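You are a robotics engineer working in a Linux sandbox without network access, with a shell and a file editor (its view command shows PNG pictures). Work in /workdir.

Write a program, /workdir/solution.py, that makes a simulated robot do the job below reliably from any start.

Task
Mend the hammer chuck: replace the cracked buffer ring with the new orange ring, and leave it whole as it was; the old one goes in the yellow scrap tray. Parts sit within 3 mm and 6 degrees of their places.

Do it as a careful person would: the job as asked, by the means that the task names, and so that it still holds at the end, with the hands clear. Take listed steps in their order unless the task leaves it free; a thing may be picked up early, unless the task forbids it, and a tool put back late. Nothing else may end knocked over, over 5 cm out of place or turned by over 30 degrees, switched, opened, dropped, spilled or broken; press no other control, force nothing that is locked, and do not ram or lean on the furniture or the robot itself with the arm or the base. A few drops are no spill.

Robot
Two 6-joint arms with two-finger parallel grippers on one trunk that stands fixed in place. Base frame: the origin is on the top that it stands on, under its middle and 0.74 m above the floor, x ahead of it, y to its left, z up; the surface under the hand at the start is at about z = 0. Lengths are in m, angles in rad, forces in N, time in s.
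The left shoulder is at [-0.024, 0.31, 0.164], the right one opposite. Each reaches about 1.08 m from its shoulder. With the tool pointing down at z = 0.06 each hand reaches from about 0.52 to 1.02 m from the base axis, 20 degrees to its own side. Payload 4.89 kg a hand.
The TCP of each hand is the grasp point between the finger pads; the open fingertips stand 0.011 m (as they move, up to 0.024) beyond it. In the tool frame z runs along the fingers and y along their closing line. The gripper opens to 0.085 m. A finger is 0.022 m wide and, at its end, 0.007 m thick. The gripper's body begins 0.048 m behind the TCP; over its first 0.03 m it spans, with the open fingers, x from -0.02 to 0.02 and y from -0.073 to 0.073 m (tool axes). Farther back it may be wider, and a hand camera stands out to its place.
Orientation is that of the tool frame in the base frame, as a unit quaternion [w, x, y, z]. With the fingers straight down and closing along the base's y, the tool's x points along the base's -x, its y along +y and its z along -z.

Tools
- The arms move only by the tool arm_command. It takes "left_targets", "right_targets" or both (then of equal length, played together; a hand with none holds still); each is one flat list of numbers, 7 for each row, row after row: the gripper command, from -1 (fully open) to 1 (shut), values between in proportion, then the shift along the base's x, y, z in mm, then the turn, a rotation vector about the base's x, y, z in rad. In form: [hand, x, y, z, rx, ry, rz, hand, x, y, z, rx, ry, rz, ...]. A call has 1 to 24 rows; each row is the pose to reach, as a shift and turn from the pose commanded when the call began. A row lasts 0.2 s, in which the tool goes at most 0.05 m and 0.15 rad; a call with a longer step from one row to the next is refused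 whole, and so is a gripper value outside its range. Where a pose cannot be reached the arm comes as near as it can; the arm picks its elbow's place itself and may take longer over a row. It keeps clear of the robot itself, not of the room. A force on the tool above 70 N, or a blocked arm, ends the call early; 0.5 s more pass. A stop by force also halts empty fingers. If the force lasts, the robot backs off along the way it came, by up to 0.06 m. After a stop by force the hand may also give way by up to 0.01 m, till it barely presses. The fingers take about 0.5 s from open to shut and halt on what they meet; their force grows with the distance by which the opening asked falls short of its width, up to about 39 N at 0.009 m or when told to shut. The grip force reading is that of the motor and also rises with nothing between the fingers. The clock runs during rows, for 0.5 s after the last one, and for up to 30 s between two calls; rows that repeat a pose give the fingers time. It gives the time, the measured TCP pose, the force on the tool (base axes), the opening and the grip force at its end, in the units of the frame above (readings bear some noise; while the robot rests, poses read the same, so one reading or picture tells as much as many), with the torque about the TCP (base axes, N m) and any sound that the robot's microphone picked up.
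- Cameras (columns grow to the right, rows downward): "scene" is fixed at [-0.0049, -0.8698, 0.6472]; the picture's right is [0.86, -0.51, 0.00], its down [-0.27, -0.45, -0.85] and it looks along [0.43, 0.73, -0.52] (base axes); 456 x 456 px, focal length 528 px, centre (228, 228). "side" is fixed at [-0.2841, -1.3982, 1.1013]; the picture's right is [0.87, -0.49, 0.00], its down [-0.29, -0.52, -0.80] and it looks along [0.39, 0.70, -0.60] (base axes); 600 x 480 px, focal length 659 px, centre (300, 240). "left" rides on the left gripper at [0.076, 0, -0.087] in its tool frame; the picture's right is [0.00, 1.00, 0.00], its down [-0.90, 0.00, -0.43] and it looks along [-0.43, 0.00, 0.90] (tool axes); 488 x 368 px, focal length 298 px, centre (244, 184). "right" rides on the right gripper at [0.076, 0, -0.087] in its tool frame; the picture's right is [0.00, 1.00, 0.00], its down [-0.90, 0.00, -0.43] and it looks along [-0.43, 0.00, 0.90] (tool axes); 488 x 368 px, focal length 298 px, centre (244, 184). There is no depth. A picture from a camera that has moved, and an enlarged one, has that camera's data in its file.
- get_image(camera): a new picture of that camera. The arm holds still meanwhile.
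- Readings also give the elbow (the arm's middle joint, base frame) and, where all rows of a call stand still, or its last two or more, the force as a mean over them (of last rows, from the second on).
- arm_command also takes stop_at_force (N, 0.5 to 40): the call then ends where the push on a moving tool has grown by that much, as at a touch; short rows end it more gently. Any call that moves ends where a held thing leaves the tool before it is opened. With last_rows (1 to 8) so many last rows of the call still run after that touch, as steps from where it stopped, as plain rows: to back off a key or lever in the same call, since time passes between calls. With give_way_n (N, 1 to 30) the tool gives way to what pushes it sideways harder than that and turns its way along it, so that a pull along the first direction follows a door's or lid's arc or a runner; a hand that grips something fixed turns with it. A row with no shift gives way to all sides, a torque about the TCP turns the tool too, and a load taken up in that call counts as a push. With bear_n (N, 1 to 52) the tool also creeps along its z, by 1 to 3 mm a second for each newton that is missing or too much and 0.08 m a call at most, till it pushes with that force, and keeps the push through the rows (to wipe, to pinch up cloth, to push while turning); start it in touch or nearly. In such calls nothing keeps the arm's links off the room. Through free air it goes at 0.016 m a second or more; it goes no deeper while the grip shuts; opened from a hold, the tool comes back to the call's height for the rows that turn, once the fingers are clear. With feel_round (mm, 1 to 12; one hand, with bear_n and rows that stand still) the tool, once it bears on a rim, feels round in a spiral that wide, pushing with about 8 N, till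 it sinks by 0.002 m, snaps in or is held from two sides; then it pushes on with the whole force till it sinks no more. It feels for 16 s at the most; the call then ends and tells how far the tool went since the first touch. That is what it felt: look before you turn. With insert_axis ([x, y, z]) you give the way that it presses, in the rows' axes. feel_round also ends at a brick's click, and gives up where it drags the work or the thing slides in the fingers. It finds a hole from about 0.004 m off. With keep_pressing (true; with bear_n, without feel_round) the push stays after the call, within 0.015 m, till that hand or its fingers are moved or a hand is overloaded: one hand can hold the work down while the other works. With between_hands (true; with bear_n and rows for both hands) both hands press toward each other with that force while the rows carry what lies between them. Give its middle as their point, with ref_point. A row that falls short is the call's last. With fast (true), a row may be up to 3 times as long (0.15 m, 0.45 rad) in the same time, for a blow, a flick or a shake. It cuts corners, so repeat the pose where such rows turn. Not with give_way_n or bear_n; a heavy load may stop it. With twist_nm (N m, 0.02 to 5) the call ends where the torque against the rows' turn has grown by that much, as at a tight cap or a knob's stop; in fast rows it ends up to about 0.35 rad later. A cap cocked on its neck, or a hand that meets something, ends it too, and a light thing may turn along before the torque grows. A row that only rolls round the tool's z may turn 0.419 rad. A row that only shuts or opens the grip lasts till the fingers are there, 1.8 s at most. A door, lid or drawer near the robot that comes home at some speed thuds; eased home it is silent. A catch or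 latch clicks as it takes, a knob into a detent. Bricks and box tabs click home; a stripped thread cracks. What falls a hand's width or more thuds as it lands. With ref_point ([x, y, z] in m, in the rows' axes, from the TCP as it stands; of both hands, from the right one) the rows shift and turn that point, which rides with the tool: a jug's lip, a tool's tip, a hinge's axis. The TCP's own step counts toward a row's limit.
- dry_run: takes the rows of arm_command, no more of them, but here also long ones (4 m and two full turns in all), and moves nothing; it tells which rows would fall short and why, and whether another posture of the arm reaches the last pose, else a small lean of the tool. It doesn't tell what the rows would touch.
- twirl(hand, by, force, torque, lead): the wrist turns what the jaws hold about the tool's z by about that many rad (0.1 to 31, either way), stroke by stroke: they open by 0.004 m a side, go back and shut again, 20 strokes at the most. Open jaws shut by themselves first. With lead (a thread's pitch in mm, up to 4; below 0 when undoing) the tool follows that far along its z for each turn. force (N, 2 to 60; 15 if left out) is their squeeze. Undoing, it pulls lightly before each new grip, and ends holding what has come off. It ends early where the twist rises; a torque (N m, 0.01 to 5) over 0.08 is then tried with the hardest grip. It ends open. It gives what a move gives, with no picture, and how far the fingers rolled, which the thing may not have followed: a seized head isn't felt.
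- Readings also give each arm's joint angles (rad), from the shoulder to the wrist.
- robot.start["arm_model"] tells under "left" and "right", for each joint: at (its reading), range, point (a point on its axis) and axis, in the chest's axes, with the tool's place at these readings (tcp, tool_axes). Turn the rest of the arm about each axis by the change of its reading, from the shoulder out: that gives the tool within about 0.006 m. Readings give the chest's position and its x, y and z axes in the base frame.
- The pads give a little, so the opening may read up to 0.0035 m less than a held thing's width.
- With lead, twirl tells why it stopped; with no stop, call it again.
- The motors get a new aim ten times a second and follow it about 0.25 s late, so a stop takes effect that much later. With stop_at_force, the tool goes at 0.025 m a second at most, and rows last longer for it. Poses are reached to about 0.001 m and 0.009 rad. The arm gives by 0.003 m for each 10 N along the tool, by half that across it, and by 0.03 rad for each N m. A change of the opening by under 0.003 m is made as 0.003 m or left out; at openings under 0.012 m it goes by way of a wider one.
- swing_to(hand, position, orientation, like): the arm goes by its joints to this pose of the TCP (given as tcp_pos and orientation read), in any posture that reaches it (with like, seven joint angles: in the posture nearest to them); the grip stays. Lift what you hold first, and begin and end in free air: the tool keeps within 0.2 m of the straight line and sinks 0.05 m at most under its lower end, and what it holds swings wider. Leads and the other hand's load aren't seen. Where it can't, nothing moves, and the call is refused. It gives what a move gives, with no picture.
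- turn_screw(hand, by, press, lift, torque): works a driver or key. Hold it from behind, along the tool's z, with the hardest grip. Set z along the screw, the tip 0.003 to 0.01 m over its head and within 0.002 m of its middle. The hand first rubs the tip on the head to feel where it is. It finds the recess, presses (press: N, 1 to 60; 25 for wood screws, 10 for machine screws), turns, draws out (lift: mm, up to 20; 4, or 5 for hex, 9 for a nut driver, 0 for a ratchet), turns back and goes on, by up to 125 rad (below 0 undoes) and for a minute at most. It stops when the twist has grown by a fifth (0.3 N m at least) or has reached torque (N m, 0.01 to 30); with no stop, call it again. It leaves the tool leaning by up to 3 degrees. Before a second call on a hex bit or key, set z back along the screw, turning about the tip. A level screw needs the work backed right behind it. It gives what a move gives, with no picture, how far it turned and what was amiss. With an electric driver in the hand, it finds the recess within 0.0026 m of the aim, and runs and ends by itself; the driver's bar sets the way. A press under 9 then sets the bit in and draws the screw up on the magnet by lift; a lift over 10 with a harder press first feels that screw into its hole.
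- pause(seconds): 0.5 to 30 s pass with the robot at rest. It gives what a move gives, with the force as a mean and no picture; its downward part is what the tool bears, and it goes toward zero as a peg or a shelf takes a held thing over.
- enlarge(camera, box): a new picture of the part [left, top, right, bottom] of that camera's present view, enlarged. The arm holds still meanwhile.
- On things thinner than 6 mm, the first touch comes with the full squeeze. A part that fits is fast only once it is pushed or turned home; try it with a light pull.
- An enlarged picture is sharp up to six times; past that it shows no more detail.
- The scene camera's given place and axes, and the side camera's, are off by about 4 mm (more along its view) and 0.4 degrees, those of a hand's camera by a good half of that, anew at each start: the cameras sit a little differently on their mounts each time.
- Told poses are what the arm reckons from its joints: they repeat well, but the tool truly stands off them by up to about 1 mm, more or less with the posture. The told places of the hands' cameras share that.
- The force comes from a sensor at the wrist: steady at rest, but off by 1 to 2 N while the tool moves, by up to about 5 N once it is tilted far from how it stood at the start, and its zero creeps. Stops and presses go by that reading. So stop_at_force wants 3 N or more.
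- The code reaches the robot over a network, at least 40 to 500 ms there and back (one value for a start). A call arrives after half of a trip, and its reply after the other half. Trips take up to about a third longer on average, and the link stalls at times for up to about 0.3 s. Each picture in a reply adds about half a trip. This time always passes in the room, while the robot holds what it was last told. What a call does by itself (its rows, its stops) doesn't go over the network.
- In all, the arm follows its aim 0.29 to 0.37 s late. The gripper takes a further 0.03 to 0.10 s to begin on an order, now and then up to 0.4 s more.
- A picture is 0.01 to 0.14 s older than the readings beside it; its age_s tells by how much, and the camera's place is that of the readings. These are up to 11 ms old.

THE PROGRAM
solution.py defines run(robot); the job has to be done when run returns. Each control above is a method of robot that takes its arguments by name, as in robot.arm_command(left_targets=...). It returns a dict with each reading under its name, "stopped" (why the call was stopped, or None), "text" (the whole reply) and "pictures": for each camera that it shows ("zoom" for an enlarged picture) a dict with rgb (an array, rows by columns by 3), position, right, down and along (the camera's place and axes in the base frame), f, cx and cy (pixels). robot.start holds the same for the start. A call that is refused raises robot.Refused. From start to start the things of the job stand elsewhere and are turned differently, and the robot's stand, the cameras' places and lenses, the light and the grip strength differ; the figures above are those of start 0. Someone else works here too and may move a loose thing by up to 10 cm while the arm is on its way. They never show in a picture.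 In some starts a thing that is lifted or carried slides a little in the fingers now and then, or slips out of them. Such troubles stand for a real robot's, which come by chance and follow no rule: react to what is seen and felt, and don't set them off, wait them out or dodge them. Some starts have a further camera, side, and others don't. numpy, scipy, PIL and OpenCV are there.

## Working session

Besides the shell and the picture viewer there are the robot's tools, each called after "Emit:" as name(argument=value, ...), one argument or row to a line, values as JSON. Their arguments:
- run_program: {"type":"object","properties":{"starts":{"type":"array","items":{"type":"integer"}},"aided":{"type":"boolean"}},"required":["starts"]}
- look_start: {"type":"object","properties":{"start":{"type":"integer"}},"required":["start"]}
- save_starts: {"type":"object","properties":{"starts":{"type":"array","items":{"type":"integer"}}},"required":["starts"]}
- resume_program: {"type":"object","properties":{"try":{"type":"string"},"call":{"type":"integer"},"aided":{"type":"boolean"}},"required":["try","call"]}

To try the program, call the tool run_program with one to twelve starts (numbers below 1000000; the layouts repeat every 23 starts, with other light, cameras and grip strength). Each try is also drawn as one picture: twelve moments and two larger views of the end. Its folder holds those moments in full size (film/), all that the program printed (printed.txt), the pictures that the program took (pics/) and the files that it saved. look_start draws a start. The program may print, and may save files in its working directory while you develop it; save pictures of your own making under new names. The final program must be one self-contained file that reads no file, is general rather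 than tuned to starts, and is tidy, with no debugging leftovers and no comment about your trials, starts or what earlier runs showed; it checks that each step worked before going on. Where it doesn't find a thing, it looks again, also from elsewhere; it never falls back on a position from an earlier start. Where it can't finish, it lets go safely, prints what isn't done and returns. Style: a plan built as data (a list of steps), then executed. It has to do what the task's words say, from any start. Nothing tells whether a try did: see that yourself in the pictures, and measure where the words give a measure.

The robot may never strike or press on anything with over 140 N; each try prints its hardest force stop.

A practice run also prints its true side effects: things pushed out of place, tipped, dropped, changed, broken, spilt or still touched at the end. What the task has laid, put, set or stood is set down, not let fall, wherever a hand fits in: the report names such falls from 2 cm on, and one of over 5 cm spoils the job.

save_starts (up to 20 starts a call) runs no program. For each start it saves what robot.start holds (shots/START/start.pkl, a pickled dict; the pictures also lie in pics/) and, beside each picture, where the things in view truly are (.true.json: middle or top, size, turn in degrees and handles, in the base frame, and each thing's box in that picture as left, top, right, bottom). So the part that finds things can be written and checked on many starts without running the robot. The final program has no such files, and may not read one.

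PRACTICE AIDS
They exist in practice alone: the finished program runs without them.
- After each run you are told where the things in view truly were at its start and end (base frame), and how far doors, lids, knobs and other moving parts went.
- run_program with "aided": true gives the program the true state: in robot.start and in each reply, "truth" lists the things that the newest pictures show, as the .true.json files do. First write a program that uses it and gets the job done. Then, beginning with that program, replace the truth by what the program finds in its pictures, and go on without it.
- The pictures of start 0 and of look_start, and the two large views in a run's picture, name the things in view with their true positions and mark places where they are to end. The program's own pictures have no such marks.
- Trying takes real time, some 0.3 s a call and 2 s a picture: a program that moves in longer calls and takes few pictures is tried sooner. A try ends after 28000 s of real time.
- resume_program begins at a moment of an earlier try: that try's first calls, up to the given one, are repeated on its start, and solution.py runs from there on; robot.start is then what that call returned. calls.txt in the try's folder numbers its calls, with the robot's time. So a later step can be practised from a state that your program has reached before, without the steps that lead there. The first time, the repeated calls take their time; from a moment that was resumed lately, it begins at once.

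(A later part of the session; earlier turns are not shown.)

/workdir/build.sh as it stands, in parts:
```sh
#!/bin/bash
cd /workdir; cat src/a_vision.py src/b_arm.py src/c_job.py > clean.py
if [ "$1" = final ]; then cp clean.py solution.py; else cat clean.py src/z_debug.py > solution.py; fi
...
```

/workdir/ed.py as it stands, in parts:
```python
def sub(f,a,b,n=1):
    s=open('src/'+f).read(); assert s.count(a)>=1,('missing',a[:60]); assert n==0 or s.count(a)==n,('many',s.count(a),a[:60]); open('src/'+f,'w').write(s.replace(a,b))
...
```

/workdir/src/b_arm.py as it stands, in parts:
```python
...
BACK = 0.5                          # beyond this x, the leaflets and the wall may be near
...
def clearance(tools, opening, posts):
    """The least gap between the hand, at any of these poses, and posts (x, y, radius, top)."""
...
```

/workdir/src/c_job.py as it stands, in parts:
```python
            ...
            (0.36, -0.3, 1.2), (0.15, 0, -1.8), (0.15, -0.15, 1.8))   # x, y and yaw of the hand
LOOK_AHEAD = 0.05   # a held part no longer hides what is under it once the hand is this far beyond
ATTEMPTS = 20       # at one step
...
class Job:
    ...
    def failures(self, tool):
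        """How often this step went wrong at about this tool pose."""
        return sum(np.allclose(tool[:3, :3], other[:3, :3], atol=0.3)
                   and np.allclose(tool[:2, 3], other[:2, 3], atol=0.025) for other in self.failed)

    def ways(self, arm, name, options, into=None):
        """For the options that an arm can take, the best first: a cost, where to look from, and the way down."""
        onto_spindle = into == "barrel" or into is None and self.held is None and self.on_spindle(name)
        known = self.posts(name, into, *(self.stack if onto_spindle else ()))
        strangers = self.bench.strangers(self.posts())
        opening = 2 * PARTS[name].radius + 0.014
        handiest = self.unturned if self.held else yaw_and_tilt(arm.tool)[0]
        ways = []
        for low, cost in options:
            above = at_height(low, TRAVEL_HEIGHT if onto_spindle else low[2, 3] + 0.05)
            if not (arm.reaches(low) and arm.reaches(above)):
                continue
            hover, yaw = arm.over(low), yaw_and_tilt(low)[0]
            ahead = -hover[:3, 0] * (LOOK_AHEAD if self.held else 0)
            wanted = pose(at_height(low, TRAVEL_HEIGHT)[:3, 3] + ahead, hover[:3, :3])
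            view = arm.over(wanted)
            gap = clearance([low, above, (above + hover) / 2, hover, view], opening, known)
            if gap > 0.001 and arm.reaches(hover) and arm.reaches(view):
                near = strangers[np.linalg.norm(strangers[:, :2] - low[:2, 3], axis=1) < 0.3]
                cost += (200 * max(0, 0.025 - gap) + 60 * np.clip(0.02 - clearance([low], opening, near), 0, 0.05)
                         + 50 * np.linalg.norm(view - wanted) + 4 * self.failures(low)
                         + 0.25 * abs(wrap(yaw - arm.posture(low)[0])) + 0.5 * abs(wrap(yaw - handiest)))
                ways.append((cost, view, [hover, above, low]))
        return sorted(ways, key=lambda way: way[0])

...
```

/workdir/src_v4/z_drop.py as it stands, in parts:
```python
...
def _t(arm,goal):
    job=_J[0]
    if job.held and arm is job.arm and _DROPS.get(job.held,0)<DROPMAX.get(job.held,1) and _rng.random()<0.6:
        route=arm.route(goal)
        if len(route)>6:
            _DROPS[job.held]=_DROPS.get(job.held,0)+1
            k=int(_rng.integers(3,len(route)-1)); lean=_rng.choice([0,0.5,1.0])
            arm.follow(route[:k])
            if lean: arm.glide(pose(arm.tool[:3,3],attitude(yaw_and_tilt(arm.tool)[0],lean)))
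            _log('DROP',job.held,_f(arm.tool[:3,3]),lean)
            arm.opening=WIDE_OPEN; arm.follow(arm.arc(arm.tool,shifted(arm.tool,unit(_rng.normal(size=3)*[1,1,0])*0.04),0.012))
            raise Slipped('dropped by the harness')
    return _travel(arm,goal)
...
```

Emit:
resume_program(
  try="048_start82",
  call=390,
  aided=true,
)

```text
start 82: the program ran to its end; ended at 786 s after 83 calls; force stops 0; side effects: none; picture: runs/051_start82/film.png
truly, at the start (base frame, m): hammer nose barrel middle [0.377, -0.146, 0.064], turned -107.0 degrees; orange ring middle [0.199, -0.407, 0.007], turned -154.0 degrees; grey grip sleeve middle [0.377, -0.146, 0.083], turned -107.0 degrees; black dust cap middle [0.377, -0.146, 0.12], turned -107.0 degrees; scrap tray top [0.375, -0.33, 0.004], turned 31.0 degrees; hammer chuck leaflet middle [0.598, -0.246, 0.133], turned -85.0 degrees; gearbox end cover middle [0.503, -0.6, 0.008], turned -90.0 degrees; short bronze ring gear middle [0.416, -0.6, 0.007], turned -90.0 degrees; upper drill shell middle [0.392, 0.118, 0.012], turned -90.0 degrees; large ball bearing middle [0.426, -0.73, 0.005], turned -90.0 degrees; mixer gearbox leaflet middle [0.648, -0.845, 0.133], turned -90.0 degrees; tall black ring gear middle [0.326, -0.6, 0.01], turned -90.0 degrees; gearbox housing middle [0.336, -0.72, 0.038], turned -90.0 degrees; grey terminal block middle [0.491, 0.215, 0.015], turned -90.0 degrees
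truly, at the end (base frame, m): hammer nose barrel middle [0.378, -0.146, 0.064], turned -107.0 degrees; orange ring middle [0.378, -0.146, 0.069], turned -163.0 degrees; bronze stop ring middle [0.409, -0.021, 0.005], turned -152.0 degrees; grey grip sleeve middle [0.249, -0.187, 0.025], turned -108.0 degrees; black dust cap middle [0.274, -0.072, 0.012], turned -107.0 degrees; cracked buffer ring middle [0.369, -0.315, 0.011], turned -65.0 degrees; scrap tray top [0.375, -0.33, 0.004], turned 31.0 degrees; hammer chuck leaflet middle [0.598, -0.246, 0.133], turned -85.0 degrees; yellow scrap tray middle [0.375, -0.33, 0.015], turned 31.0 degrees; upper drill shell middle [0.392, 0.118, 0.012], turned -90.0 degrees
orange ring: it sits badly in the fingers
orange ring: it is not seen between the fingers
83 785.4
```

Emit:
resume_program(
  try="048_start74",
  call=92,
  aided=true,
)

```text
start 74: the program ran to its end; ended at 904 s after 275 calls; force stops 0; side effects: none; picture: runs/052_start74/film.png
truly, at the start (base frame, m): hammer nose barrel middle [0.429, -0.356, 0.064], turned -142.0 degrees; orange ring middle [0.261, -0.429, 0.007], turned 131.0 degrees; grey grip sleeve middle [0.429, -0.356, 0.083], turned -142.0 degrees; black dust cap middle [0.429, -0.356, 0.12], turned -142.0 degrees; scrap tray top [0.471, -0.52, 0.004], turned -90.0 degrees; upper drill shell middle [0.392, -0.032, 0.012], turned -90.0 degrees; drill battery middle [0.259, 0.015, 0.024], turned -90.0 degrees; grey terminal block middle [0.491, 0.065, 0.015], turned -90.0 degrees; green control board middle [0.491, 0.125, 0.016], turned -90.0 degrees; lower drill shell middle [0.337, 0.166, 0.018], turned -90.0 degrees; yellow scrap tray middle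 [0.471, -0.52, 0.015], turned -90.0 degrees; short bronze ring gear middle [0.416, -0.75, 0.007], turned -90.0 degrees; tall black ring gear middle [0.326, -0.75, 0.01], turned -90.0 degrees; gearbox end cover middle [0.503, -0.75, 0.008], turned -90.0 degrees; blue capacitor middle [0.491, 0.18, 0.015], turned -90.0 degrees; hammer chuck leaflet middle [0.643, -0.387, 0.133], turned -89.0 degrees
truly, at the end (base frame, m): hammer nose barrel middle [0.429, -0.356, 0.064], turned -142.0 degrees; orange ring middle [0.261, -0.429, 0.007], turned 131.0 degrees; grey grip sleeve middle [0.429, -0.356, 0.083], turned 75.0 degrees; black dust cap middle [0.36, -0.25, 0.012], turned 174.0 degrees; scrap tray top [0.471, -0.52, 0.004], turned -90.0 degrees; hammer chuck leaflet middle [0.654, -0.387, 0.133], turned -90.0 degrees; yellow scrap tray middle [0.471, -0.52, 0.015], turned -90.0 degrees; upper drill shell middle [0.392, -0.032, 0.012], turned -90.0 degrees
grip sleeve: the fingers met something on the way down
grip sleeve: the fingers met something on the way down
grip sleeve: it sits badly in the fingers
grip sleeve: it slipped out of the fingers
grip sleeve: the fingers met something on the way down
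grip sleeve: the fingers met something on the way down
grip sleeve: it sits badly in the fingers
grip sleeve: it sits badly in the fingers
275 903.8
```

```bash
cd /workdir && grep -v "^fit\|enlarge\|get_image\|take_over" runs/052_start74/log.txt | sed 's/(right hand): the force on the tool changed by as much as was asked.*/TOUCH/; s/{.stop_at_force.: /{/' | cut -c1-150 | sed -n 9,150p
```

```text
calibrate ['barrel'] (0.4 0.4 -1.9)(-0.4 -0.1 0.7) 1.0s
   #27 t182 r (466.4 -226.2 189.4) F [-0.3, 0.4, 0.2] w70.3 gf0.0   
spot ['grip sleeve'] False (466.0 -226.0 125.0) az1.00 ERR(-172.0 -167.0 100.0) tilt0 3 2.0s
   #33 t200 r (466.4 -226.3 189.5) F [-0.2, 0.1, 0.3] w70.3 gf0.1   
choose ['grip sleeve'] (637.8 -58.9 35.0) yaw 0.52 tilt (0.0 -0.0 0.0) 0.2s
   #35 t203 r (486.8 -209.7 190.7) F [-0.1, 0.0, -0.3] w73.6 gf0.0   
   #36 t213 r (638.1 -59.0 189.8) F [-0.1, -0.2, -0.1] w73.6 gf0.1 {10}  
spot ['grip sleeve'] True (638.6 -59.3 25.0) az1.00 ERR(0.6 -0.3 0.0) tilt0 3 1.2s
   #39 t219 r (637.8 -59.3 106.5) F [0.2, 0.3, -0.1] w73.6 gf0.1 {7} stopped in row 19 TOUCH
pick ['grip sleeve'] TROUBLE the fingers met something on the way down
   #40 t222 r (638.5 -59.0 189.4) F [-0.1, 0.2, -0.4] w73.6 gf0.1   
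spot ['grip sleeve'] True (638.6 -59.3 25.0) az1.00 ERR(0.6 -0.3 0.0) tilt0 3 1.4s
bring ['grip sleeve', 'bench'] (None, 'right') 3.3s
   #43 t226 r (638.5 -59.0 189.4) F [0.0, 0.4, -0.3] w73.6 gf0.0   
choose ['grip sleeve'] (638.6 -59.3 35.0) yaw 0.52 tilt (0.0 -0.0 0.0) 0.2s
   #45 t228 r (638.3 -59.2 190.5) F [0.0, 0.0, -0.1] w73.6 gf0.1 {10}  
spot ['grip sleeve'] True (638.9 -59.4 25.0) az1.00 ERR(0.9 -0.4 0.0) tilt0 3 1.4s
   #48 t235 r (639.2 -59.2 100.7) F [0.2, 0.0, -0.2] w73.6 gf0.0 {7} stopped in row 20 TOUCH
pick ['grip sleeve'] TROUBLE the fingers met something on the way down
   #49 t238 r (638.6 -59.4 190.4) F [0.0, 0.3, -0.1] w73.6 gf0.0   
spot ['grip sleeve'] True (638.8 -59.1 25.0) az1.00 ERR(0.8 -0.1 0.0) tilt0 3 1.3s
   #52 t242 r (638.7 -59.4 190.3) F [-0.1, 0.3, -0.2] w73.6 gf0.1   
choose ['grip sleeve'] (638.8 -59.1 35.0) yaw 1.05 tilt (0.0 -0.0 0.0) 0.2s
   #54 t245 r (638.8 -59.5 190.2) F [0.2, 0.2, 0.2] w73.6 gf0.0 {10}  
spot ['grip sleeve'] True (638.5 -59.1 25.0) az1.00 ERR(0.5 -0.1 0.0) tilt0 3 1.1s
   #57 t252 r (638.7 -58.9 85.0) F [0.3, 0.5, 0.2] w73.6 gf0.0 {7}  
spot ['grip sleeve'] True (638.8 -58.5 25.0) az1.00 ERR(0.8 0.5 0.0) tilt0 3 1.2s
   #60 t255 r (638.7 -59.1 85.0) F [0.2, -0.7, 0.1] w73.6 gf0.2   
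   #61 t259 r (638.8 -58.2 35.2) F [-0.4, 0.4, 0.0] w73.6 gf0.1 {7}  
   #62 t261 r (639.0 -58.0 35.6) F [-0.7, -0.2, 3.0] w57.8 gf41.9   
   #63 t266 r (638.5 -57.8 189.4) F [-0.2, 0.4, -0.9] w57.8 gf41.2   
look_in_hand [] grip sleeve hold (0.5 -0.1 35.4) lean 0.1 w57.8 ERR(-0.8 0.1 0.0) tilt0 0.8s
pick ['grip sleeve'] (None, 'right') 3.5s
look_in_hand [] grip sleeve hold (0.5 -0.1 35.3) lean 0.0 w57.8 ERR(-0.8 0.1 -0.1) tilt0 0.7s
choose ['grip sleeve', 'barrel'] (429.0 -356.0 93.0) yaw 1.05 tilt (0.0 -0.0 0.0) 0.1s
   #69 t280 r (509.9 -261.3 189.7) F [0.4, 0.5, -0.4] w58.1 gf42.3 {10}  
   #70 t281 r (453.4 -313.0 189.9) F [0.0, 0.6, -0.5] w58.1 gf41.5   
spot ['barrel'] True (429.6 -356.5 64.0) az1.00 ERR(0.6 -0.5 0.0) tilt0 3 0.1s
look_in_hand [] grip sleeve hold (0.1 -0.4 42.0) lean 0.2 w58.1 ERR(-0.9 -0.2 0.1) tilt0 0.7s
slide_on [] TROUBLE it sits badly in the fingers
   #75 t285 r (453.5 -312.9 190.0) F [0.5, 0.7, -0.7] w58.1 gf41.6   
look_in_hand [] grip sleeve hold (0.3 -0.4 42.2) lean 0.2 w58.1 ERR(-0.9 -0.2 0.2) tilt0 0.8s
choose ['grip sleeve'] (460.1 -219.5 42.2) yaw 0.79 tilt (-0.1 0.1 0.0) 0.1s
   #79 t289 r (495.2 -183.5 190.2) F [0.1, 0.4, -0.1] w13.2 gf3.4  stopped in row 8 (right hand): the held thing left the tool; the commanded pose is 
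set_aside [] TROUBLE it slipped out of the fingers
   #80 t291 r (495.2 -183.7 190.1) F [0.3, 0.2, 0.0] w0.0 gf33.2   
   #81 t293 r (495.2 -183.7 190.1) F [0.3, 0.0, 0.4] w70.3 gf0.0   
spot ['grip sleeve'] False (495.2 -184.2 172.9) az1.00 ERR(-10.8 144.8 143.9) tilt90 3 5.4s
   #88 t342 r (429.6 -356.6 190.2) F [0.2, 0.5, 0.3] w70.3 gf0.0   
spot_on_spindle ['grip sleeve'] False (495.2 -184.2 172.9) az1.00 ERR(-10.8 144.8 143.9) tilt90 3 1.1s
   #99 t431 r (499.8 -494.7 330.0) F [0.4, 0.6, 0.3] w70.3 gf0.2   
spot ['grip sleeve'] False (607.3 -494.6 35.0) az-0.61 ERR(101.3 -165.6 6.0) tilt90 3 7.5s
search ['grip sleeve'] None (505.1 -329.9 28.9) az0.00 ERR(-0.9 -0.9 -0.1) tilt90 3 91.6s
   #105 t483 r (499.8 -494.6 330.0) F [0.3, 0.6, 0.1] w70.3 gf0.0   
choose ['grip sleeve'] (515.5 -327.2 41.5) yaw 0.25 tilt (-10.1 39.4 0.0) 0.1s
   #107 t484 r (499.8 -494.6 330.1) F [0.4, 1.1, 0.1] w70.3 gf0.1   
   #108 t494 r (515.0 -327.0 189.5) F [0.2, 0.4, 0.6] w70.3 gf0.1 {10}  
spot ['grip sleeve'] True (506.5 -328.5 28.9) az0.00 ERR(0.5 0.5 -0.1) tilt90 3 11.8s
   #111 t512 r (517.3 -326.3 91.8) F [0.8, 0.2, 1.5] w70.3 gf0.1 {7}  
spot ['grip sleeve'] True (505.4 -328.7 29.4) az-0.02 ERR(-0.6 0.3 0.4) tilt90 3 11.1s
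   #114 t525 r (516.7 -325.4 91.6) F [0.9, 0.1, 1.7] w70.3 gf0.1   
   #115 t528 r (516.4 -325.6 72.7) F [-0.5, 0.0, 4.2] w70.3 gf0.0 {7} stopped in row 9 TOUCH
pick ['grip sleeve'] TROUBLE the fingers met something on the way down
   #116 t531 r (515.6 -325.9 188.9) F [0.8, 0.5, 1.0] w70.3 gf0.0   
   #117 t533 r (516.5 -325.6 189.5) F [0.3, 0.4, 0.0] w70.3 gf0.0   
spot ['grip sleeve'] True (506.5 -329.1 28.9) az0.00 ERR(0.5 -0.1 -0.1) tilt90 3 10.4s
   #120 t546 r (516.5 -325.6 189.5) F [0.3, 0.4, 0.3] w70.3 gf0.0   
choose ['grip sleeve'] (516.9 -326.5 41.5) yaw 0.25 tilt (-9.9 39.4 0.0) 0.1s
   #122 t548 r (517.2 -326.0 190.6) F [0.1, 0.3, 0.0] w70.3 gf0.1 {10}  
spot ['grip sleeve'] True (506.4 -329.0 28.9) az0.00 ERR(0.4 0.0 -0.1) tilt90 3 11.9s
   #125 t566 r (516.4 -327.1 91.7) F [0.7, 0.3, 1.4] w70.3 gf0.1 {7}  
spot ['grip sleeve'] True (505.5 -328.8 29.3) az-0.02 ERR(-0.5 0.2 0.3) tilt90 3 10.5s
   #128 t578 r (516.1 -325.8 91.4) F [0.6, -0.1, 1.7] w70.3 gf0.1   
   #129 t580 r (516.2 -326.3 73.8) F [-1.0, -0.3, 4.4] w70.3 gf0.1 {7} stopped in row 9 TOUCH
pick ['grip sleeve'] TROUBLE the fingers met something on the way down
   #130 t584 r (515.9 -326.2 188.9) F [0.9, -0.1, 1.2] w70.3 gf0.0   
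   #131 t586 r (516.6 -326.0 190.2) F [-0.1, -0.1, 0.2] w70.3 gf0.0   
spot ['grip sleeve'] True (506.3 -328.8 29.3) az-0.02 ERR(0.3 0.2 0.3) tilt90 3 10.8s
   #134 t617 r (502.4 -557.1 399.6) F [0.4, 0.8, 0.9] w70.3 gf0.1 {10}  
   #135 t622 r (9.5 -871.8 399.9) F [0.4, 0.1, 0.1] w70.3 gf0.0   
   #136 t626 r (-301.2 -690.1 400.3) F [0.6, 0.2, 0.0] w70.3 gf0.1   
   #137 t628 l (419.7 245.2 360.3) F [-0.5, 0.1, -0.3] w72.3 gf0.0   
choose ['grip sleeve'] (508.4 -328.3 45.6) yaw -2.90 tilt (-1.8 7.2 0.0) 0.1s
   #139 t630 l (495.4 108.2 310.0) F [-0.6, 0.9, 0.1] w72.3 gf0.0   
   #140 t650 l (504.7 -322.4 190.4) F [-0.5, 0.8, -0.2] w72.3 gf0.1 {10}  
spot ['grip sleeve'] True (506.6 -329.8 28.9) az0.00 ERR(0.6 -0.8 -0.1) tilt90 3 4.6s
choose ['grip sleeve'] (508.6 -329.2 45.3) yaw -2.90 tilt (-1.8 7.2 0.0) 0.0s
   #144 t657 l (505.7 -322.3 190.0) F [-0.4, 0.7, -0.5] w72.3 gf0.0 {10}  
spot ['grip sleeve'] True (506.7 -329.9 28.9) az0.00 ERR(0.7 -0.9 -0.1) tilt90 3 4.6s
   #148 t664 l (500.6 -324.3 189.6) F [-0.5, 0.6, -0.5] w72.3 gf0.1 {10}  
   #149 t668 l (429.0 -356.2 190.3) F [0.1, 0.6, -0.7] w72.3 gf0.1   
   #153 t673 l (399.0 -376.4 190.2) F [-0.4, 1.0, -0.7] w72.3 gf0.0   
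   #157 t678 l (429.1 -356.0 189.5) F [-0.5, 0.0, -0.7] w72.3 gf0.0   
   #161 t684 l (462.4 -344.1 190.1) F [-0.9, 0.6, -0.4] w72.3 gf0.2   
   #162 t687 l (474.8 -339.9 190.3) F [-0.9, 0.2, -0.5] w72.3 gf0.1   
   #166 t692 l (428.9 -355.9 189.6) F [0.1, 0.5, -0.8] w72.3 gf0.1   
calibrate ['barrel'] (-0.5 0.5 -4.6)(0.3 -0.2 0.1) 1.1s
choose ['grip sleeve'] (508.8 -329.4 45.3) yaw -2.90 tilt (-1.8 7.2 0.0) 0.0s
   #170 t698 l (472.8 -337.3 190.2) F [-0.6, 0.7, -0.4] w72.3 gf0.0   
   #171 t702 l (498.5 -326.2 190.6) F [-0.7, 0.6, -0.5] w72.3 gf0.1   
   #172 t704 l (504.9 -322.3 189.9) F [-0.8, 0.7, -0.8] w72.3 gf0.1 {10}  
spot ['grip sleeve'] True (506.9 -329.2 28.9) az0.00 ERR(0.9 -0.2 -0.1) tilt90 3 1.5s
   #175 t711 l (508.8 -328.7 95.0) F [-0.4, 0.8, 0.0] w72.3 gf0.0 {7}  
spot ['grip sleeve'] True (506.8 -329.2 28.9) az0.00 ERR(0.8 -0.2 -0.1) tilt90 3 1.4s
   #178 t714 l (508.9 -328.7 95.0) F [-0.6, 0.6, -0.1] w72.3 gf0.0   
   #179 t718 l (509.0 -328.3 45.7) F [-0.4, 0.4, 0.0] w72.3 gf0.1 {7}  
   #180 t720 l (509.1 -328.3 45.9) F [-0.3, 0.5, -0.3] w57.8 gf42.1   
   #181 t723 l (508.9 -328.5 129.8) F [-0.5, 0.7, -1.5] w57.8 gf41.6   
   #182 t726 l (505.3 -322.1 190.2) F [-0.3, 0.5, -1.4] w57.8 gf41.4   
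look_in_hand [] grip sleeve hold (-25.0 1.1 21.1) lean 82.2 w57.8 ERR(1.1 1.4 0.6) tilt82 0.8s
pick ['grip sleeve'] (None, 'left') 14.4s
look_in_hand [] grip sleeve hold (-25.0 1.2 21.2) lean 82.2 w57.8 ERR(1.1 1.4 0.6) tilt82 0.8s
slide_on [] TROUBLE it sits badly in the fingers
   #187 t730 l (505.3 -322.1 190.2) F [-0.5, 0.4, -1.5] w57.8 gf41.2   
look_in_hand [] grip sleeve hold (-25.0 1.1 21.1) lean 82.2 w57.8 ERR(1.1 1.4 0.5) tilt82 0.8s
choose ['grip sleeve'] (446.9 -227.1 48.7) yaw -2.90 tilt (11.4 -47.3 0.0) 0.1s
   #191 t733 l (505.3 -322.1 190.2) F [-0.3, 0.2, -1.5] w57.8 gf41.4 {10}  
   #192 t735 l (398.1 -238.5 189.2) F [-0.5, 0.6, -1.2] w57.8 gf41.4   
confirm [] True 0.0s
   #194 t737 l (447.6 -227.2 190.3) F [-0.9, 0.3, -1.1] w57.8 gf41.2   
   #195 t742 l (446.0 -226.9 99.0) F [-1.0, 0.1, -2.2] w57.8 gf41.1 {8}  
   #196 t747 l (447.0 -227.4 48.8) F [-1.0, 0.2, 0.1] w57.8 gf41.5 {4} stopped in row 21 (left hand): the force on the tool changed by as much as was 
   #197 t749 l (447.1 -227.4 48.8) F [-1.0, 0.2, -1.3] w70.0 gf0.1   
   #198 t753 l (447.2 -227.0 189.7) F [-0.9, 0.7, -1.8] w70.0 gf0.0   
   #199 t755 l (446.6 -227.6 190.6) F [-0.4, 0.5, -0.9] w70.0 gf0.0   
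set_aside [] (None, 'left') 0.2s
spot ['grip sleeve'] False (460.0 -225.2 36.9) az0.83 ERR(42.0 0.8 11.9) tilt0 3 9.5s
   #205 t789 l (446.8 -227.5 190.5) F [-0.4, 0.2, -1.1] w72.9 gf0.1   
choose ['grip sleeve'] (418.6 -226.9 35.0) yaw -2.88 tilt (0.0 -0.0 0.0) 0.2s
   #207 t791 l (418.9 -226.9 189.6) F [-0.2, 0.3, -0.6] w72.9 gf0.1   
spot ['grip sleeve'] True (418.7 -226.9 25.0) az1.00 ERR(0.7 -0.9 0.0) tilt0 3 1.5s
   #210 t798 l (419.0 -227.2 85.3) F [-1.2, 0.5, -0.5] w72.9 gf0.0 {7}  
spot ['grip sleeve'] True (418.7 -226.9 25.0) az1.00 ERR(0.7 -0.9 0.0) tilt0 3 1.3s
   #213 t801 l (418.2 -226.7 84.3) F [-0.8, 0.0, -0.8] w72.9 gf0.0   
   #214 t806 l (418.8 -227.3 35.6) F [-0.6, 0.2, -0.4] w72.9 gf0.0 {7}  
   #215 t808 l (418.9 -227.5 36.0) F [-1.3, 0.1, 1.9] w57.8 gf41.3   
   #216 t812 l (418.9 -226.7 189.5) F [-1.2, 0.1, -1.9] w57.8 gf41.3   
look_in_hand [] grip sleeve hold (-0.2 0.7 36.1) lean 0.6 w57.8 ERR(1.0 0.8 -0.4) tilt0 0.8s
pick ['grip sleeve'] (None, 'left') 4.0s
look_in_hand [] grip sleeve hold (-0.1 0.7 35.9) lean 0.5 w57.8 ERR(1.1 0.8 -0.6) tilt0 0.8s
choose ['grip sleeve', 'barrel'] (429.2 -356.1 93.0) yaw -2.62 tilt (0.0 -0.0 0.0) 0.1s
   #222 t818 l (385.9 -381.3 189.6) F [-1.0, 0.8, -1.5] w58.1 gf41.2   
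```

```bash
cd /workdir && cat > p2.py <<'E'
from ed import *
A,B,C='a_vision.py','b_arm.py','c_job.py'
sub(C,'''LOOK_AHEAD = 0.05''','''BACKDROP = np.array([[BACK + 100.05, 0, 100, 1]])   # a post as wide as a wall, which the hand had better not enter
LOOK_AHEAD = 0.05''')
sub(C,'''                         + 50 * np.linalg.norm(view - wanted) + 4 * self.failures(low)
''','''                         + 60 * max(0, -clearance([low], opening, BACKDROP))
                         + 50 * np.linalg.norm(view - wanted) + 4 * self.failures(low)
''')
E
python3 p2.py; sed -i "s/^DROPMAX=.*/DROPMAX={}/; s/_rng.random()<0.6/_rng.random()<0.3/" src/z_drop.py; ./build.sh; cat clean.py src/z_debug.py src/z_drop.py > solution.py; awk 'length>120 {print FILENAME": "FNR}' src/[abc]*.py; nproc
```

```text
1471 solution.py
2
```

Emit:
run_program(
  starts=[24,26,28,29,30,31,33,36],
  aided=true,
)

```text
start 24: the program ran to its end; ended at 1249 s after 723 calls; force stops 0; side effects: none; picture: runs/053_start24/film.png
truly, at the start (base frame, m): hammer nose barrel middle [0.205, -0.333, 0.064], turned -35.0 degrees; orange ring middle [0.399, -0.225, 0.007], turned 86.0 degrees; grey grip sleeve middle [0.205, -0.333, 0.083], turned -35.0 degrees; black dust cap middle [0.205, -0.333, 0.12], turned -35.0 degrees; scrap tray top [0.471, -0.37, 0.004], turned -90.0 degrees; upper drill shell middle [0.392, 0.118, 0.012], turned -90.0 degrees; hammer chuck leaflet middle [0.628, -0.24, 0.133], turned -90.0 degrees; drill battery middle [0.259, 0.165, 0.024], turned -90.0 degrees; grey terminal block middle [0.491, 0.215, 0.015], turned -90.0 degrees; yellow scrap tray middle [0.471, -0.37, 0.015], turned -90.0 degrees
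truly, at the end (base frame, m): 
stop ring: it slipped out of the fingers
stop ring: dropped by the harness
cracked ring: the left hand finds no way to get there
cracked ring: the left hand finds no way to get there
cracked ring: it slipped out of the fingers
Stopped: the cracked ring could not be brought to the tray. Not done: cracked ring to the tray, orange ring to the spindle, stop ring to the spindle, grip sleeve to the spindle, dust cap to the spindle
calls 723 clock 1248.5 cpu 90

start 26: the program ran to its end; ended at 277 s after 215 calls; force stops 0; side effects: none; picture: runs/053_start26/film.png
truly, at the start (base frame, m): hammer nose barrel middle [0.38, -0.355, 0.064], turned -127.0 degrees; orange ring middle [0.36, -0.529, 0.007], turned -161.0 degrees; grey grip sleeve middle [0.38, -0.355, 0.083], turned -127.0 degrees; black dust cap middle [0.38, -0.355, 0.12], turned -127.0 degrees; scrap tray top [0.169, -0.598, 0.004], turned -174.0 degrees; upper drill shell middle [0.392, -0.082, 0.012], turned -90.0 degrees; drill battery middle [0.259, -0.035, 0.024], turned -90.0 degrees; grey terminal block middle [0.491, 0.015, 0.015], turned -90.0 degrees; lower drill shell middle [0.337, 0.116, 0.018], turned -90.0 degrees; green control board middle [0.491, 0.075, 0.016], turned -90.0 degrees; tall black ring gear middle [0.326, -0.8, 0.01], turned -90.0 degrees; blue capacitor middle [0.491, 0.13, 0.015], turned -90.0 degrees; short bronze ring gear middle [0.416, -0.8, 0.007], turned -90.0 degrees; gearbox housing middle [0.336, -0.92, 0.038], turned -90.0 degrees; cordless drill leaflet middle [0.637, 0.145, 0.133], turned -90.0 degrees; large ball bearing middle [0.426, -0.93, 0.005], turned -90.0 degrees
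truly, at the end (base frame, m): hammer nose barrel middle [0.38, -0.355, 0.064], turned -127.0 degrees; orange ring middle [0.36, -0.529, 0.007], turned -161.0 degrees; bronze stop ring middle [0.227, -0.357, 0.005], turned -171.0 degrees; grey grip sleeve middle [0.451, -0.47, 0.025], turned -127.0 degrees; black dust cap middle [0.421, -0.235, 0.012], turned -127.0 degrees; cracked buffer ring middle [0.379, -0.356, 0.069], turned -128.0 degrees; scrap tray top [0.169, -0.598, 0.004], turned -174.0 degrees; yellow scrap tray middle [0.169, -0.598, 0.015], turned -174.0 degrees; drill battery middle [0.259, -0.035, 0.024], turned -90.0 degrees
stop ring: dropped by the harness
cracked ring: neither hand can get to the tray
cracked ring: neither hand can get to the tray
cracked ring: neither hand can get to the tray
cracked ring: neither hand can get to the tray
cracked ring: neither hand can get to the tray
cracked ring: neither hand can get to the tray
cracked ring: neither hand can get to the tray
cracked ring: neither hand can get to the tray
cracked ring: neither hand can get to the tray
cracked ring: neither hand can get to the tray
cracked ring: neither hand can get to the tray
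cracked ring: neither hand can get to the tray
cracked ring: neither hand can get to the tray
cracked ring: neither hand can get to the tray
cracked ring: neither hand can get to the tray
cracked ring: neither hand can get to the tray
cracked ring: neither hand can get to the tray
cracked ring: neither hand can get to the tray
cracked ring: neither hand can get to the tray
cracked ring: neither hand can get to the tray
Stopped: the cracked ring could not be brought to the tray. Not done: cracked ring to the tray, orange ring to the spindle, stop ring to the spindle, grip sleeve to the spindle, dust cap to the spindle
calls 215 clock 226.4 cpu 66

start 28: the program ran to its end; ended at 835 s after 444 calls; force stops 0; side effects: none; picture: runs/053_start28/film.png
truly, at the start (base frame, m): hammer nose barrel middle [0.429, -0.356, 0.064], turned -142.0 degrees; orange ring middle [0.261, -0.429, 0.007], turned 131.0 degrees; grey grip sleeve middle [0.429, -0.356, 0.083], turned -142.0 degrees; black dust cap middle [0.429, -0.356, 0.12], turned -142.0 degrees; scrap tray top [0.471, -0.52, 0.004], turned -90.0 degrees; yellow scrap tray middle [0.471, -0.52, 0.015], turned -90.0 degrees; short bronze ring gear middle [0.416, -0.75, 0.007], turned -90.0 degrees; tall black ring gear middle [0.326, -0.75, 0.01], turned -90.0 degrees; gearbox end cover middle [0.503, -0.75, 0.008], turned -90.0 degrees; upper drill shell middle [0.392, -0.032, 0.012], turned -90.0 degrees; hammer chuck leaflet middle [0.643, -0.387, 0.133], turned -89.0 degrees; drill battery middle [0.259, 0.015, 0.024], turned -90.0 degrees; gearbox housing middle [0.336, -0.87, 0.038], turned -90.0 degrees; grey terminal block middle [0.491, 0.065, 0.015], turned -90.0 degrees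; large ball bearing middle [0.426, -0.88, 0.005], turned -90.0 degrees; green control board middle [0.491, 0.125, 0.016], turned -90.0 degrees
truly, at the end (base frame, m): hammer nose barrel middle [0.429, -0.356, 0.064], turned -142.0 degrees; orange ring middle [0.429, -0.356, 0.069], turned 129.0 degrees; grey grip sleeve middle [0.429, -0.357, 0.083], turned -25.0 degrees; black dust cap middle [0.429, -0.356, 0.12], turned -129.0 degrees; cracked buffer ring middle [0.471, -0.522, 0.011], turned -127.0 degrees; scrap tray top [0.471, -0.52, 0.004], turned -90.0 degrees; hammer chuck leaflet middle [0.643, -0.387, 0.133], turned -89.0 degrees; yellow scrap tray middle [0.471, -0.52, 0.015], turned -90.0 degrees; upper drill shell middle [0.393, -0.029, 0.012], turned -89.0 degrees
dust cap: dropped by the harness
stop ring: dropped by the harness
grip sleeve: dropped by the harness
grip sleeve: it sits badly in the fingers
The chuck is mended and the cracked ring lies in the scrap tray.
calls 444 clock 834.5 cpu 269

start 29: the program ran to its end; ended at 1037 s after 424 calls; force stops 0; side effects: none; picture: runs/053_start29/film.png
truly, at the start (base frame, m): hammer nose barrel middle [0.401, -0.134, 0.064], turned -124.0 degrees; orange ring middle [0.191, -0.266, 0.007], turned 131.0 degrees; grey grip sleeve middle [0.401, -0.134, 0.083], turned -124.0 degrees; black dust cap middle [0.401, -0.134, 0.12], turned -124.0 degrees; scrap tray top [0.405, -0.319, 0.004], turned -132.0 degrees; hammer chuck leaflet middle [0.612, -0.22, 0.133], turned -87.0 degrees; upper drill shell middle [0.392, 0.118, 0.012], turned -90.0 degrees; short bronze ring gear middle [0.416, -0.6, 0.007], turned -90.0 degrees; tall black ring gear middle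 [0.326, -0.6, 0.01], turned -90.0 degrees; gearbox end cover middle [0.503, -0.6, 0.008], turned -90.0 degrees; grey terminal block middle [0.491, 0.215, 0.015], turned -90.0 degrees; yellow scrap tray middle [0.405, -0.319, 0.015], turned -132.0 degrees; gearbox housing middle [0.336, -0.72, 0.038], turned -90.0 degrees; large ball bearing middle [0.426, -0.73, 0.005], turned -90.0 degrees; green control board middle [0.491, 0.275, 0.016], turned -90.0 degrees; lower drill shell middle [0.337, 0.316, 0.018], turned -90.0 degrees
truly, at the end (base frame, m): hammer nose barrel middle [0.401, -0.134, 0.064], turned -125.0 degrees; orange ring middle [0.401, -0.133, 0.069], turned 127.0 degrees; bronze stop ring middle [0.428, -0.332, 0.021], turned -100.0 degrees; grey grip sleeve middle [0.269, -0.109, 0.025], turned -154.0 degrees; black dust cap middle [0.299, -0.21, 0.012], turned -125.0 degrees; cracked buffer ring middle [0.412, -0.318, 0.011], turned -49.0 degrees; scrap tray top [0.415, -0.317, 0.004], turned -134.0 degrees; yellow scrap tray middle [0.415, -0.317, 0.015], turned -134.0 degrees; hammer chuck leaflet middle [0.612, -0.22, 0.133], turned -87.0 degrees; short bronze ring gear middle [0.416, -0.6, 0.007], turned -90.0 degrees; tall black ring gear middle [0.326, -0.6, 0.01], turned -90.0 degrees
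grip sleeve: dropped by the harness
grip sleeve: the grip sleeve is not where it was
grip sleeve: it is no longer under the hand
grip sleeve: it is no longer under the hand
cracked ring: the fingers are empty
cracked ring: dropped by the harness
stop ring: dropped by the harness
stop ring: neither hand can get to it
stop ring: neither hand can get to it
stop ring: neither hand can get to it
stop ring: neither hand can get to it
stop ring: neither hand can get to it
stop ring: neither hand can get to it
stop ring: neither hand can get to it
stop ring: neither hand can get to it
stop ring: neither hand can get to it
stop ring: neither hand can get to it
stop ring: neither hand can get to it
stop ring: neither hand can get to it
stop ring: neither hand can get to it
stop ring: neither hand can get to it
stop ring: neither hand can get to it
stop ring: neither hand can get to it
stop ring: neither hand can get to it
stop ring: neither hand can get to it
stop ring: neither hand can get to it
Stopped: the stop ring could not be brought to the spindle. Not done: stop ring to the spindle, grip sleeve to the spindle, dust cap to the spindle
calls 424 clock 955.6 cpu 448

start 30: the program ran to its end; ended at 271 s after 190 calls; force stops 0; side effects: th old buffer was dropped, not set down; picture: runs/053_start30/film.png
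truly, at the start (base frame, m): hammer nose barrel middle [0.222, -0.178, 0.064], turned -95.0 degrees; orange ring middle [0.336, -0.209, 0.007], turned 109.0 degrees; grey grip sleeve middle [0.222, -0.178, 0.083], turned -95.0 degrees; black dust cap middle [0.222, -0.178, 0.12], turned -95.0 degrees; scrap tray top [0.277, -0.381, 0.004], turned 156.0 degrees; hammer chuck leaflet middle [0.545, -0.22, 0.133], turned -91.0 degrees; upper drill shell middle [0.292, 0.118, 0.012], turned -90.0 degrees; gearbox end cover middle [0.403, -0.6, 0.008], turned -90.0 degrees; short bronze ring gear middle [0.316, -0.6, 0.007], turned -90.0 degrees; large ball bearing middle [0.326, -0.73, 0.005], turned -90.0 degrees; gearbox housing middle [0.236, -0.72, 0.038], turned -90.0 degrees; grey terminal block middle [0.391, 0.215, 0.015], turned -90.0 degrees; mixer gearbox leaflet middle [0.548, -0.845, 0.133], turned -90.0 degrees; yellow scrap tray middle [0.277, -0.381, 0.015], turned 156.0 degrees
truly, at the end (base frame, m): hammer nose barrel middle [0.222, -0.178, 0.064], turned -96.0 degrees; orange ring middle [0.336, -0.209, 0.007], turned 109.0 degrees; bronze stop ring middle [0.165, -0.061, 0.005], turned -141.0 degrees; grey grip sleeve middle [0.266, -0.051, 0.025], turned -95.0 degrees; black dust cap middle [0.105, -0.131, 0.012], turned -141.0 degrees; cracked buffer ring middle [0.288, -0.322, 0.024], turned -16.0 degrees; scrap tray top [0.277, -0.382, 0.004], turned 156.0 degrees; cordless drill leaflet middle [0.537, 0.345, 0.133], turned -90.0 degrees; yellow scrap tray middle [0.277, -0.382, 0.015], turned 156.0 degrees; green control board middle [0.391, 0.275, 0.016], turned -90.0 degrees; grey terminal block middle [0.391, 0.215, 0.015], turned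 -90.0 degrees; blue capacitor middle [0.391, 0.33, 0.015], turned -90.0 degrees; hammer chuck leaflet middle [0.545, -0.22, 0.133], turned -91.0 degrees; drill motor middle [0.394, 0.41, 0.018], turned -90.0 degrees; upper drill shell middle [0.292, 0.118, 0.012], turned -90.0 degrees; lower drill shell middle [0.237, 0.316, 0.018], turned -90.0 degrees
cracked ring: dropped by the harness
cracked ring: neither hand can get to it
cracked ring: neither hand can get to it
cracked ring: neither hand can get to it
cracked ring: neither hand can get to it
cracked ring: neither hand can get to it
cracked ring: neither hand can get to it
cracked ring: neither hand can get to it
cracked ring: neither hand can get to it
cracked ring: neither hand can get to it
cracked ring: neither hand can get to it
cracked ring: neither hand can get to it
cracked ring: neither hand can get to it
cracked ring: neither hand can get to it
cracked ring: neither hand can get to it
cracked ring: neither hand can get to it
cracked ring: neither hand can get to it
cracked ring: neither hand can get to it
cracked ring: neither hand can get to it
cracked ring: neither hand can get to it
Stopped: the cracked ring could not be brought to the tray. Not done: cracked ring to the tray, orange ring to the spindle, stop ring to the spindle, grip sleeve to the spindle, dust cap to the spindle
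calls 190 clock 270.8 cpu 44

start 31: the program ran to its end; ended at 2152 s after 416 calls; force stops 0; side effects: gearbox leaflet was pushed out of place; picture: runs/053_start31/film.png
truly, at the start (base frame, m): hammer nose barrel middle [0.395, -0.346, 0.064], turned -68.0 degrees; orange ring middle [0.366, -0.535, 0.007], turned 162.0 degrees; grey grip sleeve middle [0.395, -0.346, 0.083], turned -68.0 degrees; black dust cap middle [0.395, -0.346, 0.12], turned -68.0 degrees; scrap tray top [0.214, -0.406, 0.004], turned -9.0 degrees; hammer chuck leaflet middle [0.581, -0.395, 0.133], turned -88.0 degrees; upper drill shell middle [0.342, -0.032, 0.012], turned -90.0 degrees; grey terminal block middle [0.441, 0.065, 0.015], turned -90.0 degrees; green control board middle [0.441, 0.125, 0.016], turned -90.0 degrees; cordless drill leaflet middle [0.587, 0.195, 0.133], turned -90.0 degrees; blue capacitor middle [0.441, 0.18, 0.015], turned -90.0 degrees; lower drill shell middle [0.287, 0.166, 0.018], turned -90.0 degrees; drill battery middle [0.209, 0.015, 0.024], turned -90.0 degrees; drill motor middle [0.444, 0.26, 0.018], turned -90.0 degrees; yellow scrap tray middle [0.214, -0.406, 0.015], turned -9.0 degrees
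truly, at the end (base frame, m): hammer nose barrel middle [0.395, -0.346, 0.064], turned -68.0 degrees; orange ring middle [0.366, -0.535, 0.007], turned 162.0 degrees; bronze stop ring middle [0.395, -0.346, 0.081], turned -68.0 degrees; grey grip sleeve middle [0.066, -0.045, 0.029], turned 147.0 degrees; black dust cap middle [0.379, -0.209, 0.012], turned -140.0 degrees; cracked buffer ring middle [0.395, -0.346, 0.069], turned -68.0 degrees; scrap tray top [0.214, -0.406, 0.004], turned -9.0 degrees; upper drill shell middle [0.342, -0.032, 0.012], turned -90.0 degrees; grey terminal block middle [0.441, 0.065, 0.015], turned -90.0 degrees; green control board middle [0.441, 0.125, 0.016], turned -90.0 degrees; cordless drill leaflet middle [0.596, 0.198, 0.133], turned -88.0 degrees; hammer chuck leaflet middle [0.581, -0.395, 0.133], turned -88.0 degrees; drill battery middle [0.209, 0.015, 0.024], turned -90.0 degrees
grip sleeve: dropped by the harness
grip sleeve: the hand met something on its way
grip sleeve: the hand met something on its way
grip sleeve: the hand met something on its way
grip sleeve: the hand met something on its way
grip sleeve: the hand met something on its way
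grip sleeve: the hand met something on its way
grip sleeve: the hand met something on its way
grip sleeve: the hand met something on its way
grip sleeve: the hand met something on its way
grip sleeve: the hand met something on its way
grip sleeve: the hand met something on its way
grip sleeve: the hand met something on its way
grip sleeve: the hand met something on its way
grip sleeve: the hand met something on its way
grip sleeve: the hand met something on its way
grip sleeve: the hand met something on its way
grip sleeve: the hand met something on its way
grip sleeve: the hand met something on its way
grip sleeve: the hand met something on its way
Stopped: the grip sleeve could not be brought to the bench. Not done: grip sleeve to the bench, stop ring to the bench, cracked ring to the tray, orange ring to the spindle, stop ring to the spindle, grip sleeve to the spindle, dust cap to the spindle
calls 416 clock 2152.3 cpu 1478

start 33: the program ran to its end; ended at 463 s after 307 calls; force stops 0; side effects: none; picture: runs/053_start33/film.png
truly, at the start (base frame, m): hammer nose barrel middle [0.344, -0.194, 0.064], turned -94.0 degrees; orange ring middle [0.275, -0.386, 0.007], turned -121.0 degrees; grey grip sleeve middle [0.344, -0.194, 0.083], turned -94.0 degrees; black dust cap middle [0.344, -0.194, 0.12], turned -94.0 degrees; scrap tray top [0.471, -0.37, 0.004], turned -90.0 degrees; hammer chuck leaflet middle [0.644, -0.2, 0.133], turned -90.0 degrees; upper drill shell middle [0.392, 0.118, 0.012], turned -90.0 degrees; grey terminal block middle [0.491, 0.215, 0.015], turned -90.0 degrees; short bronze ring gear middle [0.416, -0.6, 0.007], turned -90.0 degrees; gearbox end cover middle [0.503, -0.6, 0.008], turned -90.0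 degrees; tall black ring gear middle [0.326, -0.6, 0.01], turned -90.0 degrees; drill battery middle [0.259, 0.165, 0.024], turned -90.0 degrees; gearbox housing middle [0.336, -0.72, 0.038], turned -90.0 degrees; large ball bearing middle [0.426, -0.73, 0.005], turned -90.0 degrees; green control board middle [0.491, 0.275, 0.016], turned -90.0 degrees; yellow scrap tray middle [0.471, -0.37, 0.015], turned -90.0 degrees
truly, at the end (base frame, m): hammer nose barrel middle [0.344, -0.194, 0.064], turned -94.0 degrees; orange ring middle [0.345, -0.194, 0.069], turned -122.0 degrees; grey grip sleeve middle [0.345, -0.195, 0.083], turned -97.0 degrees; black dust cap middle [0.344, -0.194, 0.12], turned -95.0 degrees; cracked buffer ring middle [0.472, -0.372, 0.011], turned -140.0 degrees; scrap tray top [0.471, -0.37, 0.004], turned -90.0 degrees; hammer chuck leaflet middle [0.644, -0.2, 0.133], turned -90.0 degrees; yellow scrap tray middle [0.471, -0.37, 0.015], turned -90.0 degrees; upper drill shell middle [0.392, 0.118, 0.012], turned -90.0 degrees
The chuck is mended and the cracked ring lies in the scrap tray.
calls 307 clock 462.9 cpu 52

start 36: the program ran to its end; ended at 927 s after 439 calls; force stops 0; side effects: none; picture: runs/053_start36/film.png
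truly, at the start (base frame, m): hammer nose barrel middle [0.377, -0.146, 0.064], turned -107.0 degrees; orange ring middle [0.199, -0.407, 0.007], turned -154.0 degrees; grey grip sleeve middle [0.377, -0.146, 0.083], turned -107.0 degrees; black dust cap middle [0.377, -0.146, 0.12], turned -107.0 degrees; scrap tray top [0.375, -0.33, 0.004], turned 31.0 degrees; short bronze ring gear middle [0.416, -0.6, 0.007], turned -90.0 degrees; gearbox end cover middle [0.503, -0.6, 0.008], turned -90.0 degrees; tall black ring gear middle [0.326, -0.6, 0.01], turned -90.0 degrees; upper drill shell middle [0.392, 0.118, 0.012], turned -90.0 degrees; hammer chuck leaflet middle [0.598, -0.246, 0.133], turned -85.0 degrees; large ball bearing middle [0.426, -0.73, 0.005], turned -90.0 degrees; gearbox housing middle [0.336, -0.72, 0.038], turned -90.0 degrees; mixer gearbox leaflet middle [0.648, -0.845, 0.133], turned -90.0 degrees; grey terminal block middle [0.491, 0.215, 0.015], turned -90.0 degrees; drill battery middle [0.259, 0.165, 0.024], turned -90.0 degrees; yellow scrap tray middle [0.375, -0.33, 0.015], turned 31.0 degrees
truly, at the end (base frame, m): hammer nose barrel middle [0.376, -0.144, 0.064], turned -107.0 degrees; grey grip sleeve middle [0.376, -0.145, 0.083], turned -108.0 degrees; black dust cap middle [0.376, -0.144, 0.12], turned -106.0 degrees; cracked buffer ring middle [0.373, -0.331, 0.011], turned 162.0 degrees; scrap tray top [0.375, -0.33, 0.004], turned 31.0 degrees; hammer chuck leaflet middle [0.598, -0.246, 0.133], turned -85.0 degrees; green control board middle [0.491, 0.275, 0.016], turned -90.0 degrees; grey terminal block middle [0.491, 0.215, 0.015], turned -90.0 degrees; lower drill shell middle [0.337, 0.316, 0.018], turned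 -90.0 degrees; cordless drill leaflet middle [0.637, 0.345, 0.133], turned -90.0 degrees; blue capacitor middle [0.491, 0.33, 0.015], turned -90.0 degrees; upper drill shell middle [0.392, 0.121, 0.012], turned -88.0 degrees; yellow scrap tray middle [0.375, -0.33, 0.015], turned 31.0 degrees; drill battery middle [0.259, 0.165, 0.024], turned -90.0 degrees; drill motor middle [0.494, 0.41, 0.018], turned -90.0 degrees
orange ring: it is not seen between the fingers
dust cap: dropped by the harness
dust cap: it sits badly in the fingers
The chuck is mended and the cracked ring lies in the scrap tray.
calls 439 clock 927.4 cpu 368
```

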